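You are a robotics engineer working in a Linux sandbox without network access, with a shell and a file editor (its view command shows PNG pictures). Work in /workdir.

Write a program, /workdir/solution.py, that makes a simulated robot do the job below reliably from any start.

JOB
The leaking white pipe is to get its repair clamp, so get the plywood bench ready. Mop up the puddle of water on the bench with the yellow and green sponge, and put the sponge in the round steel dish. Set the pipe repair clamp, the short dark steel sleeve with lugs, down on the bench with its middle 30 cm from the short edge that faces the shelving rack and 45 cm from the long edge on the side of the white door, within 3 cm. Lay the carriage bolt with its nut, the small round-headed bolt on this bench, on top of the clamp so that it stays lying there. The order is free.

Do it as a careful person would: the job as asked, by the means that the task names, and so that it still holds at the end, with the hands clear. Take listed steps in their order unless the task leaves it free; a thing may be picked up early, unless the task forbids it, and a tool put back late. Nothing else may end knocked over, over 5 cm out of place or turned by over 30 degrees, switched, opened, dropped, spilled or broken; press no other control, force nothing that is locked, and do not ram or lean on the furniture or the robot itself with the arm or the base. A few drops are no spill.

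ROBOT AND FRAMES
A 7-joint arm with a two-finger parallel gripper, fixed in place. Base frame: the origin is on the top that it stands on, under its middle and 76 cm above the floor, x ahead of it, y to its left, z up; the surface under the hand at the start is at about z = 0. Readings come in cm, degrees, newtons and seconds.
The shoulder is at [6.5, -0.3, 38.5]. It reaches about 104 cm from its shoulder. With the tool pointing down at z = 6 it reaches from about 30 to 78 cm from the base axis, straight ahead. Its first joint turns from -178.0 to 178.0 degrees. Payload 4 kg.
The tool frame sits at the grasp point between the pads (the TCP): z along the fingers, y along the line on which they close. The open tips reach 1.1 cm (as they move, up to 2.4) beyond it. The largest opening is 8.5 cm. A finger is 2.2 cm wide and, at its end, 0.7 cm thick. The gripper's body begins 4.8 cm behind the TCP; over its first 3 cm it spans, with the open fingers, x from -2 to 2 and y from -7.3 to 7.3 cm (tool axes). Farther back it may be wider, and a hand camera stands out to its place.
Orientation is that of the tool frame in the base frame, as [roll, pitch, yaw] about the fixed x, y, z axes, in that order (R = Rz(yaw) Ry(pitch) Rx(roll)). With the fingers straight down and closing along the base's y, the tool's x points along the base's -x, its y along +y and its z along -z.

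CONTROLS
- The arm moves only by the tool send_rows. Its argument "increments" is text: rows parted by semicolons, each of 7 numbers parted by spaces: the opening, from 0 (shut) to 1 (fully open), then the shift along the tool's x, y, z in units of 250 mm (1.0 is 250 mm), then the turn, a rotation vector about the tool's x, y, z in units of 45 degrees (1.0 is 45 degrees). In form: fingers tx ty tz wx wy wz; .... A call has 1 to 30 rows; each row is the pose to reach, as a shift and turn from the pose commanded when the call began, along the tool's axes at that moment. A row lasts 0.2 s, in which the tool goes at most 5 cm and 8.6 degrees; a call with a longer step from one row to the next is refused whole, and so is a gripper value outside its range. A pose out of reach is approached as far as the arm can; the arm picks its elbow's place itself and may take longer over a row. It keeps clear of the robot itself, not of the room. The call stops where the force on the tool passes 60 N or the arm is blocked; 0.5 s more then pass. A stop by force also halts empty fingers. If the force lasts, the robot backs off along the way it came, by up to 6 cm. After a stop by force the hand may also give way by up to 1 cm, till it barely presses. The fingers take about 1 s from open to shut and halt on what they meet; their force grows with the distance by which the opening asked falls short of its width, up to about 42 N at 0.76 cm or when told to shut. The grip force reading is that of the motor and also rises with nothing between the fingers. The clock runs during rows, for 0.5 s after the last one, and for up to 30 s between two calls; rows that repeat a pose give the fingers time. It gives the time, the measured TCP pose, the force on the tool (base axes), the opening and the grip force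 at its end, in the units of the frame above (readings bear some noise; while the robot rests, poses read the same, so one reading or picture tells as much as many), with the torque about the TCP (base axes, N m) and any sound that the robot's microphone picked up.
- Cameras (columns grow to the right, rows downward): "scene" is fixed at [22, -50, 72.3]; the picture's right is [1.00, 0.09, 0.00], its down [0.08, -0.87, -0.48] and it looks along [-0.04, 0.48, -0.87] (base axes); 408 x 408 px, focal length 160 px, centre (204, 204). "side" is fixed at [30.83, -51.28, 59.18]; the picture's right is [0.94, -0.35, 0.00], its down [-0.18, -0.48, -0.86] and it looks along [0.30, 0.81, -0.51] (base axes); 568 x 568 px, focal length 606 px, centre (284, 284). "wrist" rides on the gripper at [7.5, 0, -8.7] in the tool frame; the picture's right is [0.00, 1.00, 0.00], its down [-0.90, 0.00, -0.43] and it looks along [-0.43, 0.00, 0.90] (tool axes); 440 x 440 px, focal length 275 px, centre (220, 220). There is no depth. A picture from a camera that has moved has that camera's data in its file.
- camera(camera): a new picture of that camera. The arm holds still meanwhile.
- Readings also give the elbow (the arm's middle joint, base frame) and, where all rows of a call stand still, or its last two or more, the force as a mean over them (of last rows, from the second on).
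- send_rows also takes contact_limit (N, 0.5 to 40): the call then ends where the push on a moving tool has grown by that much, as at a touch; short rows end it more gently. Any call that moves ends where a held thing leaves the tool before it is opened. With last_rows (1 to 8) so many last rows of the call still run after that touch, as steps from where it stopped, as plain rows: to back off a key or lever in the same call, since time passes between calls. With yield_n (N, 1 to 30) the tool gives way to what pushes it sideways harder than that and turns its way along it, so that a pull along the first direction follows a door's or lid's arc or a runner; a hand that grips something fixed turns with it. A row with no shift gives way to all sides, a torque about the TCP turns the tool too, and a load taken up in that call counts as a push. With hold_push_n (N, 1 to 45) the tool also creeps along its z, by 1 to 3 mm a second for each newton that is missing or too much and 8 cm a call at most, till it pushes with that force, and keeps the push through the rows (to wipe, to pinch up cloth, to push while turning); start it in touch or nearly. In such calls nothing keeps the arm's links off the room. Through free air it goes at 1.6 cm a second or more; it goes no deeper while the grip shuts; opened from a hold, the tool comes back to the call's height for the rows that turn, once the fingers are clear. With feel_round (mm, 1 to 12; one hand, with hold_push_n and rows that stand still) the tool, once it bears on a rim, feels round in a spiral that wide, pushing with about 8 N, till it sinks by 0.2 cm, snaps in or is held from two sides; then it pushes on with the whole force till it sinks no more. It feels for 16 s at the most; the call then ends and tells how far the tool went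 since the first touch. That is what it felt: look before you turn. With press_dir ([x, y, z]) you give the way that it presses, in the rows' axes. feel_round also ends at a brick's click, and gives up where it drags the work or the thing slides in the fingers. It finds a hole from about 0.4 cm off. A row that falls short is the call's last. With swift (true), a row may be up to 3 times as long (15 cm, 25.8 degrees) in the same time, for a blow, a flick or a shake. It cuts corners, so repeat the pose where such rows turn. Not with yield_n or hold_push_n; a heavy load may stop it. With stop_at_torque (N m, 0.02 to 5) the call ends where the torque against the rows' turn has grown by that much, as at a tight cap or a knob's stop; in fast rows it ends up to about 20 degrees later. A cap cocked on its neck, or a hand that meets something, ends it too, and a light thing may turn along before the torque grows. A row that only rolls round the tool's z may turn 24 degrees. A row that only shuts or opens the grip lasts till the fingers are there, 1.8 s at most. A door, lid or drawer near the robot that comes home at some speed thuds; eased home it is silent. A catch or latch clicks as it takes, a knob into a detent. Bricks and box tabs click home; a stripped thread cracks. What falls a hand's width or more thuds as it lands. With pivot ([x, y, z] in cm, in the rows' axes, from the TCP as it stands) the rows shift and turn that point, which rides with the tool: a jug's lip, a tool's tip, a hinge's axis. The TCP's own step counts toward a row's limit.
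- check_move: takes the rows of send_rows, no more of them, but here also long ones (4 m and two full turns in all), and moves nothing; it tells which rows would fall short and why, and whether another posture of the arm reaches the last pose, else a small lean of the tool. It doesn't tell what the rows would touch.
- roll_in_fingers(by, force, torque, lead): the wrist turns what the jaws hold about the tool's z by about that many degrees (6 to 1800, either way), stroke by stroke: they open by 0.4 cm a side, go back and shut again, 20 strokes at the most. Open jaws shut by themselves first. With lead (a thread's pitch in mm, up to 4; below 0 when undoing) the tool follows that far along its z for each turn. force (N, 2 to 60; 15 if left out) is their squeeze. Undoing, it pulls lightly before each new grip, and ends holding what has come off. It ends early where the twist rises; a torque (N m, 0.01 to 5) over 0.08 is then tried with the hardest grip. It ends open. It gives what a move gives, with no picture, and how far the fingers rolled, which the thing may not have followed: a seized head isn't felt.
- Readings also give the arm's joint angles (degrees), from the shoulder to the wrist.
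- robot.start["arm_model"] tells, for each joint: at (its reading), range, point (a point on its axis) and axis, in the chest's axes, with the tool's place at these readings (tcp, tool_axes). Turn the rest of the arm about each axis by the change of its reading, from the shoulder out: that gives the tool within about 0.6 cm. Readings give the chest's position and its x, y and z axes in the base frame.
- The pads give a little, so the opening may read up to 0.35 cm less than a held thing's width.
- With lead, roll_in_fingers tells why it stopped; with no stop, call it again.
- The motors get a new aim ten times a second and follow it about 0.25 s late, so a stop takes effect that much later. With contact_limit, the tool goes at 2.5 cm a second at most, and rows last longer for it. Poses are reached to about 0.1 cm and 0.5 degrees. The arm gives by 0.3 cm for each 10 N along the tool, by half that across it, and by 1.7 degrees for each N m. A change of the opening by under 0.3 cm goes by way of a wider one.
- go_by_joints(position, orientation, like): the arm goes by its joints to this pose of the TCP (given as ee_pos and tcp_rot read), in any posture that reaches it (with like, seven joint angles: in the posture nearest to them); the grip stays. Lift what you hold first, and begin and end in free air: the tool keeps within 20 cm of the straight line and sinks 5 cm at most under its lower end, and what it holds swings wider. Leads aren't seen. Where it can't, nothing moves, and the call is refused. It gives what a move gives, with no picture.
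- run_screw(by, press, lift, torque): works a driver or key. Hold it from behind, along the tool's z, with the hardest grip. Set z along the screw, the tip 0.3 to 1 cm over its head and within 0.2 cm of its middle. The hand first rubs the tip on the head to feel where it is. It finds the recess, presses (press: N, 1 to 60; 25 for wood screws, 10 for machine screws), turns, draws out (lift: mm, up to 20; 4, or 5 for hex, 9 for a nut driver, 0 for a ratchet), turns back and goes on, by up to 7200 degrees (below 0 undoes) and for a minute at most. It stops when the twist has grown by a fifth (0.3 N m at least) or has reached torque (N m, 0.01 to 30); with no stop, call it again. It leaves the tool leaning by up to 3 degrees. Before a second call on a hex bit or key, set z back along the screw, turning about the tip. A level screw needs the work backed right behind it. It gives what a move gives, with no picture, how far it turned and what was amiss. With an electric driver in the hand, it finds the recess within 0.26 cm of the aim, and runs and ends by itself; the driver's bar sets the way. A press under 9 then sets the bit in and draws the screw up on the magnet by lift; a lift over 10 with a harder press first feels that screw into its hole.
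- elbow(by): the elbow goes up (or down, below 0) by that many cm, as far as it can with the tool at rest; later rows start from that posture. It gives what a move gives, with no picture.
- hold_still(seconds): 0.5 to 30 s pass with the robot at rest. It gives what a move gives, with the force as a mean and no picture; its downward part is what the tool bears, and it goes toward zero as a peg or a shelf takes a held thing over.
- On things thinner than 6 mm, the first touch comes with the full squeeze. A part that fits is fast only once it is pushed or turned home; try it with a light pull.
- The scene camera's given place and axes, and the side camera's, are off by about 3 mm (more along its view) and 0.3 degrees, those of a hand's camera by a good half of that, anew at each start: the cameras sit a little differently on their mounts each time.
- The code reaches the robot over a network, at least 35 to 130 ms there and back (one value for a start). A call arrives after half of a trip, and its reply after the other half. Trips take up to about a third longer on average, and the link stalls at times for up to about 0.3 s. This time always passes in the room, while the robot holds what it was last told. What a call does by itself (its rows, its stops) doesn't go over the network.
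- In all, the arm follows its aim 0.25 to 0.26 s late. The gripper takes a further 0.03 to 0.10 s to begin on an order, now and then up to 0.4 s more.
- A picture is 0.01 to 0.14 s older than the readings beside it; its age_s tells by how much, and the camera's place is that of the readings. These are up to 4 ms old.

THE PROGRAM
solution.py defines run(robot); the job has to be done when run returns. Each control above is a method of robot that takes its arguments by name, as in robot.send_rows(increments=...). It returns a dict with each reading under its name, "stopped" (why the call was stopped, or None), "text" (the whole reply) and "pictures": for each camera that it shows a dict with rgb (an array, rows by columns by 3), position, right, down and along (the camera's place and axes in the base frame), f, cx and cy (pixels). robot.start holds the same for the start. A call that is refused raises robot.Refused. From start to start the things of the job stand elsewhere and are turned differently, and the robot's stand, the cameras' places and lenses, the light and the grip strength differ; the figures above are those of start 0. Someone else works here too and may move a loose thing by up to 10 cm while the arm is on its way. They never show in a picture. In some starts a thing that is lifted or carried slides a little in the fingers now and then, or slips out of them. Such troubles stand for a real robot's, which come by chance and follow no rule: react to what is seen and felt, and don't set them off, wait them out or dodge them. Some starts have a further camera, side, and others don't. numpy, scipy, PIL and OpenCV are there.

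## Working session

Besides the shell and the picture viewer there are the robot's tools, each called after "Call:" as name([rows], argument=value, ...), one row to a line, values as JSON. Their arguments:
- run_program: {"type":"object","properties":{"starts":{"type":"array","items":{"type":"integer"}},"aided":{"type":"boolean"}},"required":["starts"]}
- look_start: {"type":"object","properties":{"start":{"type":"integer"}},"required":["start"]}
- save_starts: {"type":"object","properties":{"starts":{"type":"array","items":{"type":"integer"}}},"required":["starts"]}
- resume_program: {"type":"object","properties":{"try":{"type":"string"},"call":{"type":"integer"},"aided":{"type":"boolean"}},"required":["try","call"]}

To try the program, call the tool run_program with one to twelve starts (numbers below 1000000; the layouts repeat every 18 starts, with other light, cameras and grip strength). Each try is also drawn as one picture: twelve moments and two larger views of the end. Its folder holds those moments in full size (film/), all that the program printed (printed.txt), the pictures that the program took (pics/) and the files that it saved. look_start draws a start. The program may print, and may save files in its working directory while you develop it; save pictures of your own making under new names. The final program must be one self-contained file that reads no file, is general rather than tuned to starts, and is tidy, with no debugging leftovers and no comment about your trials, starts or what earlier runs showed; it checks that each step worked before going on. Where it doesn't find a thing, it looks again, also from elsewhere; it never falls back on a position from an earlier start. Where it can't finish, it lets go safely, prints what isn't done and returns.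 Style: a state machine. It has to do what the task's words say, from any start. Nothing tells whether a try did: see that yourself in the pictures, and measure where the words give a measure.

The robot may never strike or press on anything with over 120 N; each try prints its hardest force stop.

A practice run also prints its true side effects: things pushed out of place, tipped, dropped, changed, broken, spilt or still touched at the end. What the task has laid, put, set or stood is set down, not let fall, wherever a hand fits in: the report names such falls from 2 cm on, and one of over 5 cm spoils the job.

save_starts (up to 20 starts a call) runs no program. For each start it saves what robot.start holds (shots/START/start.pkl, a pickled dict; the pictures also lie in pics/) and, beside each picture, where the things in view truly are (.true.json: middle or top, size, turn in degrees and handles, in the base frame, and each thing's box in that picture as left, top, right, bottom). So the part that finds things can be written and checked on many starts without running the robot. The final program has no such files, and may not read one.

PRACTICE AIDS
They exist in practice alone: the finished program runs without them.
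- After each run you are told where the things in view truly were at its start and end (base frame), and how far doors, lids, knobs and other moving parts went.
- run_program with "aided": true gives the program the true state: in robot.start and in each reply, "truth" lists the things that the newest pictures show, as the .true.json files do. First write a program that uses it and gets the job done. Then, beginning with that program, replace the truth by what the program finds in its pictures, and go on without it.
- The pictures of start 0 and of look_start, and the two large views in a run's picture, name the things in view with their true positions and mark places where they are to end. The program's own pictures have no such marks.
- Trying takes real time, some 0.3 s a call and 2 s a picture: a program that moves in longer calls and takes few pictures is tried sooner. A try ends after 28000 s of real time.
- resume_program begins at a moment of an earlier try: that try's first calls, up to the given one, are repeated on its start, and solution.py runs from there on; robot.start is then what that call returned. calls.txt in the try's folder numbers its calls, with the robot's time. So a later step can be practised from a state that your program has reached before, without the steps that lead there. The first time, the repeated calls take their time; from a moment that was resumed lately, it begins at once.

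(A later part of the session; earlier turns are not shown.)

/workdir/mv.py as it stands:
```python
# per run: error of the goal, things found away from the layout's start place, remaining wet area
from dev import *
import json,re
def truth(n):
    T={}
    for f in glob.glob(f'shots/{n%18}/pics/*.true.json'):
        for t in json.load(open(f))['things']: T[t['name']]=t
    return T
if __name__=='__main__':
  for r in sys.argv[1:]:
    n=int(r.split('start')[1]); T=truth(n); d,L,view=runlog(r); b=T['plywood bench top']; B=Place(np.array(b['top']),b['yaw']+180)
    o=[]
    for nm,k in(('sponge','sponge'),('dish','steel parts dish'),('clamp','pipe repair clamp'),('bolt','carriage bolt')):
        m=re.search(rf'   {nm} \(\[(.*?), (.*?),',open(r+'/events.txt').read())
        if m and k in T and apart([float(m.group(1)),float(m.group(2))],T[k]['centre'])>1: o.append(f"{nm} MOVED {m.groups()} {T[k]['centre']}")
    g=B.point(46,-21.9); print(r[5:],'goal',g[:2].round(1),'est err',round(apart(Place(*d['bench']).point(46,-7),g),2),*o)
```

View /workdir/v/t.png

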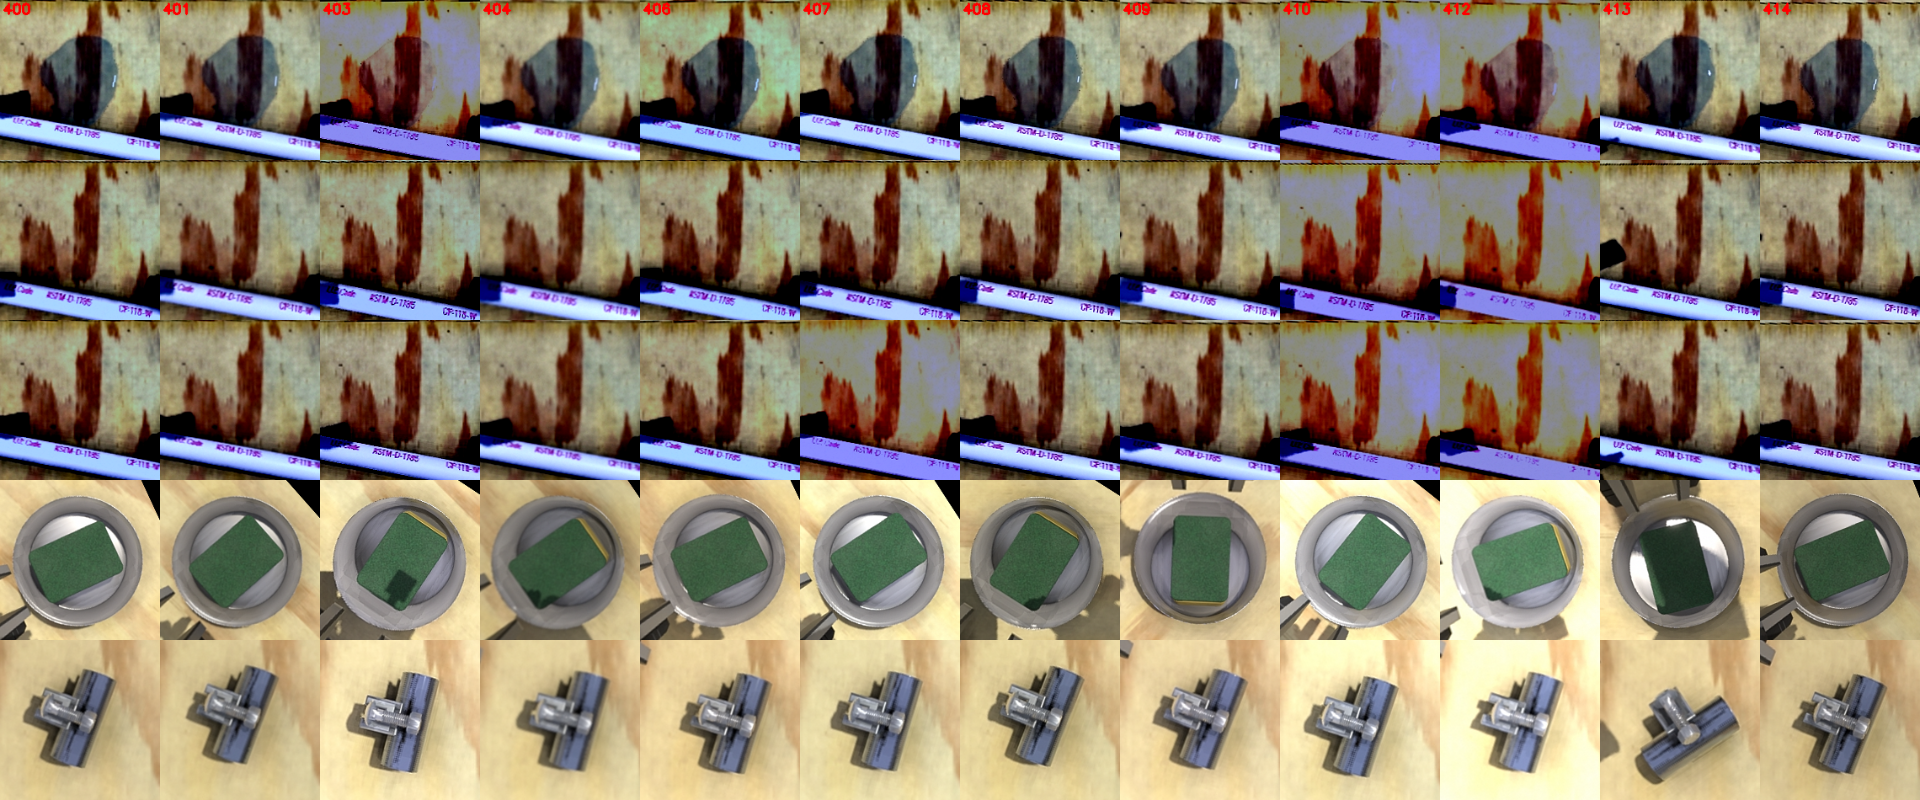

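Call:
run_program(starts=[415,416,417,420,423,429])

```text
start 415: the program ran to its end; ended at 166 s after 83 calls; force stops 0; side effects: none; picture: runs/030_start415/film.png
truly, at the start (base frame, cm): sponge middle [52.1, 52.5, 1.6]; steel parts dish middle [40.2, 28.1, 2.1], turned 103.0 degrees; pipe repair clamp middle [69.9, 7.4, 0.5], turned -141.0 degrees; plywood bench top top [18.4, 18.4, 0.0], turned -135.0 degrees; carriage bolt middle [61.3, 16.0, 0.9], turned -135.0 degrees
truly, at the end (base frame, cm): sponge middle [40.6, 28.3, 3.0]; steel parts dish middle [40.2, 28.1, 2.1], turned 103.0 degrees; pipe repair clamp middle [66.2, 35.7, 0.5], turned -59.0 degrees; plywood bench top top [18.4, 18.4, 0.0], turned -135.0 degrees; carriage bolt middle [65.8, 35.5, 4.1], turned 32.0 degrees; 3/8 inch hex nut middle [67.2, 36.4, 4.3], turned 32.0 degrees; pipe repair clamp sprung half middle [66.7, 36.0, 3.0], turned to 16.0 degrees (shut 0.0, open 60.0); short 5/8 inch socket middle [74.2, 25.9, 4.2], turned -135.0 degrees; ratchet square drive middle [74.2, 25.9, 2.8], turned to -0.0 degrees (shut 0.0, open 360.0); deep 9/16 inch socket middle [70.9, 21.3, 3.2], turned -123.0 degrees; ratchet wrench middle [81.1, 25.3, 1.1], turned -5.0 degrees; wrench sliding jaw middle [76.0, 18.5, 0.6], slid to 2.05 (shut 0.0, open 2.2); wrench thumb screw middle [77.7, 19.9, 0.5], turned to 2170.6 degrees (shut 0.0, open 2276.0); adjustable wrench middle [81.6, 19.8, 0.5], turned 177.0 degrees
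truly, parts that move: ratchet square drive turns from 0 (shut) to 360 (open) degrees: -0 at the start, -0 to -0 on the way, -0 at the end; wrench thumb screw turns from 0 (shut) to 2276 (open) degrees: 2170.6 at the start, 2170.6 to 2170.6 on the way, 2170.6 at the end; wrench sliding jaw slides from 0 (shut) to 22 (open) mm: 20.5 at the start, 20.5 to 20.5 on the way, 20.5 at the end; pipe repair clamp sprung half turns from 0 (shut) to 60 (open) degrees: 16.4 at the start, 16 to 16.5 on the way, 16 at the end; hose connector release collar slides from 0 (shut) to 4 (open) mm: -0 at the start, -0 to -0 on the way, -0 at the end; ratchet reversing lever turns from -25 (shut) to 25 (open) degrees: -25 at the start, -25 to -25 on the way, -25 at the end
The bench is ready.

start 416: the program ran to its end; ended at 190 s after 98 calls; force stops 0; side effects: none; picture: runs/030_start416/film.png
truly, at the start (base frame, cm): sponge middle [63.5, 50.2, 1.6]; steel parts dish middle [40.7, 18.1, 2.1], turned 14.0 degrees; pipe repair clamp middle [80.5, 3.8, 0.5], turned -141.0 degrees; plywood bench top top [29.0, 14.8, 0.0], turned -135.0 degrees; carriage bolt middle [71.9, 12.5, 0.9], turned -135.0 degrees; capped plastic pipe middle [66.4, -11.7, 1.7], turned -55.0 degrees; hose connector release collar middle [45.6, -26.0, 1.7], slid to -0.0 (shut 0.0, open 0.4); 3/8 inch hex nut middle [73.0, 13.7, 0.7], turned -135.0 degrees; hose quick connector middle [44.5, -26.8, 1.7], turned -56.0 degrees; pipe repair clamp sprung half middle [80.9, 3.4, 3.0], turned to 16.4 degrees (shut 0.0, open 60.0); deep 9/16 inch socket middle [81.5, 17.7, 3.2], turned -123.0 degrees
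truly, at the end (base frame, cm): sponge middle [40.8, 18.3, 3.0]; steel parts dish middle [40.7, 18.1, 2.1], turned 14.0 degrees; pipe repair clamp middle [77.0, 32.2, 0.5], turned -65.0 degrees; plywood bench top top [29.0, 14.8, 0.0], turned -135.0 degrees; carriage bolt middle [77.0, 32.1, 4.1], turned 21.0 degrees; 3/8 inch hex nut middle [78.5, 32.8, 4.3], turned 21.0 degrees; pipe repair clamp sprung half middle [77.5, 32.4, 3.0], turned to 16.1 degrees (shut 0.0, open 60.0); short 5/8 inch socket middle [84.8, 22.3, 4.2], turned -135.0 degrees; ratchet square drive middle [84.8, 22.3, 2.8], turned to -0.0 degrees (shut 0.0, open 360.0); deep 9/16 inch socket middle [81.5, 17.7, 3.2], turned -123.0 degrees; ratchet wrench middle [91.7, 21.7, 1.1], turned -5.0 degrees; wrench sliding jaw middle [86.6, 15.0, 0.6], slid to 2.05 (shut 0.0, open 2.2); wrench thumb screw middle [88.3, 16.4, 0.5], turned to 2170.6 degrees (shut 0.0, open 2276.0); adjustable wrench middle [92.2, 16.3, 0.5], turned 177.0 degrees
truly, parts that move: hose connector release collar slides from 0 (shut) to 4 (open) mm: -0 at the start, -0 to -0 on the way, -0 at the end; pipe repair clamp sprung half turns from 0 (shut) to 60 (open) degrees: 16.4 at the start, 16.1 to 16.7 on the way, 16.1 at the end; ratchet square drive turns from 0 (shut) to 360 (open) degrees: -0 at the start, -0 to -0 on the way, -0 at the end; wrench sliding jaw slides from 0 (shut) to 22 (open) mm: 20.5 at the start, 20.5 to 20.5 on the way, 20.5 at the end; wrench thumb screw turns from 0 (shut) to 2276 (open) degrees: 2170.6 at the start, 2170.6 to 2170.6 on the way, 2170.6 at the end; ratchet reversing lever turns from -25 (shut) to 25 (open) degrees: -25 at the start, -25 to -25 on the way, -25 at the end
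The bench is ready.

start 417: the program ran to its end; ended at 163 s after 83 calls; force stops 0; side effects: none; picture: runs/030_start417/film.png
truly, at the start (base frame, cm): sponge middle [60.9, 38.3, 1.6]; steel parts dish middle [45.4, 27.6, 2.1], turned -93.0 degrees; pipe repair clamp middle [80.5, 3.9, 0.5], turned -141.0 degrees; plywood bench top top [29.0, 14.9, 0.0], turned -135.0 degrees; carriage bolt middle [71.9, 12.5, 0.9], turned -135.0 degrees; capped plastic pipe middle [66.4, -11.7, 1.7], turned -55.0 degrees; 3/8 inch hex nut middle [73.0, 13.7, 0.7], turned -135.0 degrees; pipe repair clamp sprung half middle [80.9, 3.4, 3.0], turned to 16.4 degrees (shut 0.0, open 60.0); deep 9/16 inch socket middle [81.5, 17.7, 3.2], turned -123.0 degrees; hose connector release collar middle [45.7, -26.0, 1.7], slid to -0.0 (shut 0.0, open 0.4); short 5/8 inch socket middle [84.8, 22.3, 4.2], turned -135.0 degrees; hose quick connector middle [44.5, -26.8, 1.7], turned -56.0 degrees
truly, at the end (base frame, cm): sponge middle [45.6, 27.7, 3.0]; steel parts dish middle [45.4, 27.6, 2.1], turned -93.0 degrees; pipe repair clamp middle [76.5, 31.9, 0.5], turned -65.0 degrees; plywood bench top top [29.0, 14.9, 0.0], turned -135.0 degrees; carriage bolt middle [76.2, 31.8, 4.1], turned 25.0 degrees; 3/8 inch hex nut middle [77.7, 32.5, 4.3], turned 25.0 degrees; pipe repair clamp sprung half middle [77.0, 32.1, 3.0], turned to 16.2 degrees (shut 0.0, open 60.0); short 5/8 inch socket middle [84.8, 22.3, 4.2], turned -135.0 degrees; ratchet square drive middle [84.8, 22.3, 2.8], turned to -0.0 degrees (shut 0.0, open 360.0); deep 9/16 inch socket middle [81.5, 17.7, 3.2], turned -123.0 degrees; ratchet wrench middle [91.7, 21.7, 1.1], turned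 -5.0 degrees; wrench sliding jaw middle [86.6, 15.0, 0.6], slid to 2.05 (shut 0.0, open 2.2); wrench thumb screw middle [88.3, 16.4, 0.5], turned to 2170.6 degrees (shut 0.0, open 2276.0); adjustable wrench middle [92.2, 16.3, 0.5], turned 177.0 degrees
truly, parts that move: pipe repair clamp sprung half turns from 0 (shut) to 60 (open) degrees: 16.4 at the start, 16.2 to 17.5 on the way, 16.2 at the end; hose connector release collar slides from 0 (shut) to 4 (open) mm: -0 at the start, -0 to -0 on the way, -0 at the end; ratchet square drive turns from 0 (shut) to 360 (open) degrees: -0 at the start, -0 to -0 on the way, -0 at the end; wrench sliding jaw slides from 0 (shut) to 22 (open) mm: 20.5 at the start, 20.5 to 20.5 on the way, 20.5 at the end; wrench thumb screw turns from 0 (shut) to 2276 (open) degrees: 2170.6 at the start, 2170.6 to 2170.6 on the way, 2170.6 at the end; ratchet reversing lever turns from -25 (shut) to 25 (open) degrees: -25 at the start, -25 to -25 on the way, -25 at the end
The bench is ready.

start 420: the program ran to its end; ended at 165 s after 83 calls; force stops 0; side effects: none; picture: runs/030_start420/film.png
truly, at the start (base frame, cm): sponge middle [69.1, 35.6, 1.6]; steel parts dish middle [39.3, 39.3, 2.1], turned -149.0 degrees; pipe repair clamp middle [77.0, 7.4, 0.5], turned -141.0 degrees; plywood bench top top [25.5, 18.4, 0.0], turned -135.0 degrees; carriage bolt middle [68.3, 16.0, 0.9], turned -135.0 degrees; 3/8 inch hex nut middle [69.5, 17.2, 0.7], turned -135.0 degrees; deep 9/16 inch socket middle [77.9, 21.3, 3.2], turned -123.0 degrees; short 5/8 inch socket middle [81.2, 25.8, 4.2], turned -135.0 degrees; ratchet square drive middle [81.2, 25.8, 2.8], turned to -0.0 degrees (shut 0.0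, open 360.0)
truly, at the end (base frame, cm): sponge middle [39.0, 39.6, 3.0]; steel parts dish middle [39.3, 39.3, 2.1], turned -149.0 degrees; pipe repair clamp middle [73.0, 35.8, 0.5], turned -63.0 degrees; plywood bench top top [25.5, 18.4, 0.0], turned -135.0 degrees; carriage bolt middle [72.4, 35.7, 4.1], turned 27.0 degrees; 3/8 inch hex nut middle [73.7, 36.6, 4.3], turned 27.0 degrees; pipe repair clamp sprung half middle [73.5, 36.1, 3.0], turned to 16.1 degrees (shut 0.0, open 60.0); short 5/8 inch socket middle [81.2, 25.8, 4.2], turned -135.0 degrees; ratchet square drive middle [81.2, 25.8, 2.8], turned to -0.0 degrees (shut 0.0, open 360.0); deep 9/16 inch socket middle [77.9, 21.3, 3.2], turned -123.0 degrees; ratchet wrench middle [88.2, 25.3, 1.1], turned -5.0 degrees; wrench sliding jaw middle [83.1, 18.5, 0.6], slid to 2.05 (shut 0.0, open 2.2); wrench thumb screw middle [84.8, 19.9, 0.5], turned to 2170.6 degrees (shut 0.0, open 2276.0); adjustable wrench middle [88.7, 19.8, 0.5], turned 177.0 degrees
truly, parts that move: ratchet square drive turns from 0 (shut) to 360 (open) degrees: -0 at the start, -0 to -0 on the way, -0 at the end; wrench sliding jaw slides from 0 (shut) to 22 (open) mm: 20.5 at the start, 20.5 to 20.5 on the way, 20.5 at the end; wrench thumb screw turns from 0 (shut) to 2276 (open) degrees: 2170.6 at the start, 2170.6 to 2170.6 on the way, 2170.6 at the end; pipe repair clamp sprung half turns from 0 (shut) to 60 (open) degrees: 16.4 at the start, 16.1 to 16.5 on the way, 16.1 at the end; hose connector release collar slides from 0 (shut) to 4 (open) mm: -0 at the start, -0 to -0 on the way, -0 at the end; ratchet reversing lever turns from -25 (shut) to 25 (open) degrees: -25 at the start, -25 to -25 on the way, -25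 at the end
The bench is ready.

start 423: the program ran to its end; ended at 187 s after 99 calls; force stops 0; side effects: none; picture: runs/030_start423/film.png
truly, at the start (base frame, cm): sponge middle [50.1, 57.6, 1.6]; steel parts dish middle [45.5, 31.1, 2.1], turned -157.0 degrees; pipe repair clamp middle [73.5, -3.2, 0.5], turned -141.0 degrees; plywood bench top top [21.9, 7.8, 0.0], turned -135.0 degrees; carriage bolt middle [64.8, 5.4, 0.9], turned -135.0 degrees; 3/8 inch hex nut middle [66.0, 6.6, 0.7], turned -135.0 degrees; pipe repair clamp sprung half middle [73.8, -3.6, 3.0], turned to 16.4 degrees (shut 0.0, open 60.0); deep 9/16 inch socket middle [74.4, 10.7, 3.2], turned -123.0 degrees; capped plastic pipe middle [59.3, -18.8, 1.7], turned -55.0 degrees; short 5/8 inch socket middle [77.7, 15.2, 4.2], turned -135.0 degrees; ratchet square drive middle [77.7, 15.2, 2.8], turned to -0.0 degrees (shut 0.0, open 360.0); wrench sliding jaw middle [79.6, 7.9, 0.6], slid to 2.05 (shut 0.0, open 2.2); wrench thumb screw middle [81.2, 9.3, 0.5], turned to 2170.6 degrees (shut 0.0, open 2276.0); ratchet wrench middle [84.7, 14.7, 1.1], turned -5.0 degrees; adjustable wrench middle [85.1, 9.2, 0.5], turned 177.0 degrees
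truly, at the end (base frame, cm): sponge middle [45.5, 31.5, 3.0]; steel parts dish middle [45.5, 31.1, 2.1], turned -157.0 degrees; pipe repair clamp middle [70.0, 25.5, 0.5], turned -68.0 degrees; plywood bench top top [21.9, 7.8, 0.0], turned -135.0 degrees; carriage bolt middle [69.6, 25.3, 4.1], turned 21.0 degrees; 3/8 inch hex nut middle [71.2, 25.9, 4.3], turned 21.0 degrees; pipe repair clamp sprung half middle [70.5, 25.7, 3.0], turned to 16.2 degrees (shut 0.0, open 60.0); short 5/8 inch socket middle [77.7, 15.2, 4.2], turned -135.0 degrees; ratchet square drive middle [77.7, 15.2, 2.8], turned to -0.0 degrees (shut 0.0, open 360.0); deep 9/16 inch socket middle [74.4, 10.7, 3.2], turned -123.0 degrees; ratchet wrench middle [84.7, 14.7, 1.1], turned -5.0 degrees; wrench sliding jaw middle [79.6, 7.9, 0.6], slid to 2.05 (shut 0.0, open 2.2); wrench thumb screw middle [81.2, 9.3, 0.5], turned to 2170.6 degrees (shut 0.0, open 2276.0); adjustable wrench middle [85.1, 9.2, 0.5], turned 177.0 degrees
truly, parts that move: pipe repair clamp sprung half turns from 0 (shut) to 60 (open) degrees: 16.4 at the start, 16.2 to 16.5 on the way, 16.2 at the end; ratchet square drive turns from 0 (shut) to 360 (open) degrees: -0 at the start, -0 to -0 on the way, -0 at the end; wrench sliding jaw slides from 0 (shut) to 22 (open) mm: 20.5 at the start, 20.5 to 20.5 on the way, 20.5 at the end; wrench thumb screw turns from 0 (shut) to 2276 (open) degrees: 2170.6 at the start, 2170.6 to 2170.6 on the way, 2170.6 at the end; hose connector release collar slides from 0 (shut) to 4 (open) mm: -0 at the start, -0 to -0 on the way, -0 at the end; ratchet reversing lever turns from -25 (shut) to 25 (open) degrees: -25 at the start, -25 to -25 on the way, -25 at the end
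The bench is ready.

start 429: the program ran to its end; ended at 182 s after 85 calls; force stops 0; side effects: none; picture: runs/030_start429/film.png
truly, at the start (base frame, cm): sponge middle [55.4, 51.1, 1.6]; steel parts dish middle [6.7, 32.7, 2.1], turned 55.0 degrees; pipe repair clamp middle [52.3, 3.9, 0.5], turned -141.0 degrees; carriage bolt middle [43.6, 12.5, 0.9], turned -135.0 degrees; short 5/8 inch socket middle [56.5, 22.3, 4.2], turned -135.0 degrees; deep 9/16 inch socket middle [53.2, 17.7, 3.2], turned -123.0 degrees; ratchet square drive middle [56.5, 22.3, 2.8], turned to -0.0 degrees (shut 0.0, open 360.0); 3/8 inch hex nut middle [44.8, 13.7, 0.7], turned -135.0 degrees; ratchet wrench middle [63.5, 21.7, 1.1], turned -5.0 degrees; wrench sliding jaw middle [58.3, 15.0, 0.6], slid to 2.05 (shut 0.0, open 2.2); wrench thumb screw middle [60.0, 16.4, 0.5], turned to 2170.6 degrees (shut 0.0, open 2276.0); adjustable wrench middle [63.9, 16.3, 0.5], turned 177.0 degrees; pipe repair clamp sprung half middle [52.6, 3.4, 3.0], turned to 16.4 degrees (shut 0.0, open 60.0)
truly, at the end (base frame, cm): sponge middle [6.7, 32.9, 3.0]; steel parts dish middle [6.7, 32.7, 2.1], turned 55.0 degrees; pipe repair clamp middle [48.4, 32.4, 0.5], turned -53.0 degrees; carriage bolt middle [48.0, 32.1, 4.1], turned 36.0 degrees; 3/8 inch hex nut middle [49.4, 33.0, 4.3], turned 36.0 degrees; pipe repair clamp sprung half middle [48.8, 32.7, 3.0], turned to 16.1 degrees (shut 0.0, open 60.0); short 5/8 inch socket middle [56.5, 22.3, 4.2], turned -135.0 degrees; ratchet square drive middle [56.5, 22.3, 2.8], turned to -0.0 degrees (shut 0.0, open 360.0); deep 9/16 inch socket middle [53.2, 17.7, 3.2], turned -123.0 degrees; ratchet wrench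 middle [63.5, 21.7, 1.1], turned -5.0 degrees; wrench sliding jaw middle [58.3, 15.0, 0.6], slid to 2.05 (shut 0.0, open 2.2); wrench thumb screw middle [60.0, 16.4, 0.5], turned to 2170.6 degrees (shut 0.0, open 2276.0); adjustable wrench middle [63.9, 16.3, 0.5], turned 177.0 degrees
truly, parts that move: ratchet square drive turns from 0 (shut) to 360 (open) degrees: -0 at the start, -0 to -0 on the way, -0 at the end; wrench sliding jaw slides from 0 (shut) to 22 (open) mm: 20.5 at the start, 20.5 to 20.5 on the way, 20.5 at the end; wrench thumb screw turns from 0 (shut) to 2276 (open) degrees: 2170.6 at the start, 2170.6 to 2170.6 on the way, 2170.6 at the end; pipe repair clamp sprung half turns from 0 (shut) to 60 (open) degrees: 16.4 at the start, 15.7 to 16.6 on the way, 16.1 at the end; hose connector release collar slides from 0 (shut) to 4 (open) mm: -0 at the start, -0 to -0 on the way, -0 at the end; ratchet reversing lever turns from -25 (shut) to 25 (open) degrees: -25 at the start, -25 to -25 on the way, -25 at the end
The bench is ready.
```

```bash
cd /workdir; python fv.py runs/030* | cut -c1-120; md5sum solution.py runs/030_start415/solution.py; grep -nE "open\(|truth|pickle|import os|start [0-9]" solution.py
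```

```text
030_start415 layout 1 goal [66.4 35.4] calls 83 puddle looks 4 | The bench is ready.
030_start416 layout 2 goal [77.  31.9] calls 98 puddle looks 4 | The bench is ready.
030_start417 layout 3 goal [77.  31.9] calls 83 puddle looks 4 | The bench is ready.
030_start420 layout 6 goal [73.5 35.4] calls 83 puddle looks 4 | The bench is ready.
030_start423 layout 9 goal [69.9 24.8] calls 99 puddle looks 4 | The bench is ready.
030_start429 layout 15 goal [48.7 31.8] calls 85 puddle looks 4 | The bench is ready.
4ff14972c0593f9157d0c9467a93cf67  solution.py
4ff14972c0593f9157d0c9467a93cf67  runs/030_start415/solution.py
```

View /workdir/v/t.png

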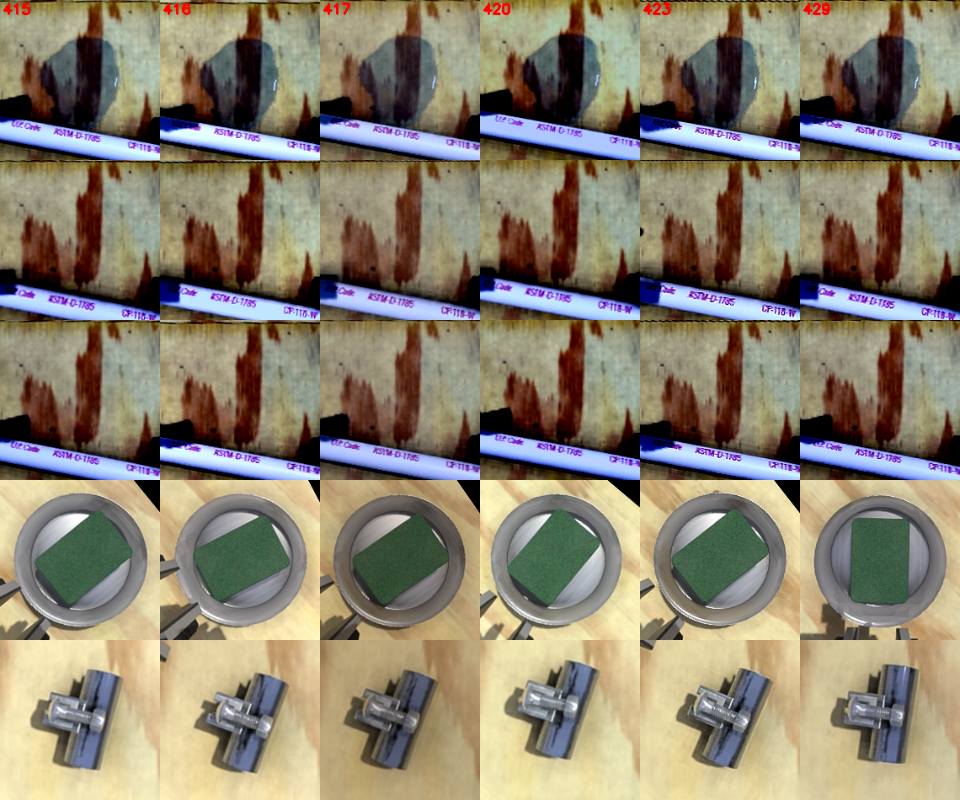

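```bash
cd /workdir && md5sum solution.py final2.py && python3 -m py_compile solution.py && echo compiles && wc -l solution.py && grep -nE "open\(|imread|imwrite|pickle|truth|\.save\(" solution.py
```

```text
4ff14972c0593f9157d0c9467a93cf67  solution.py
4ff14972c0593f9157d0c9467a93cf67  final2.py
compiles
1310 solution.py
```

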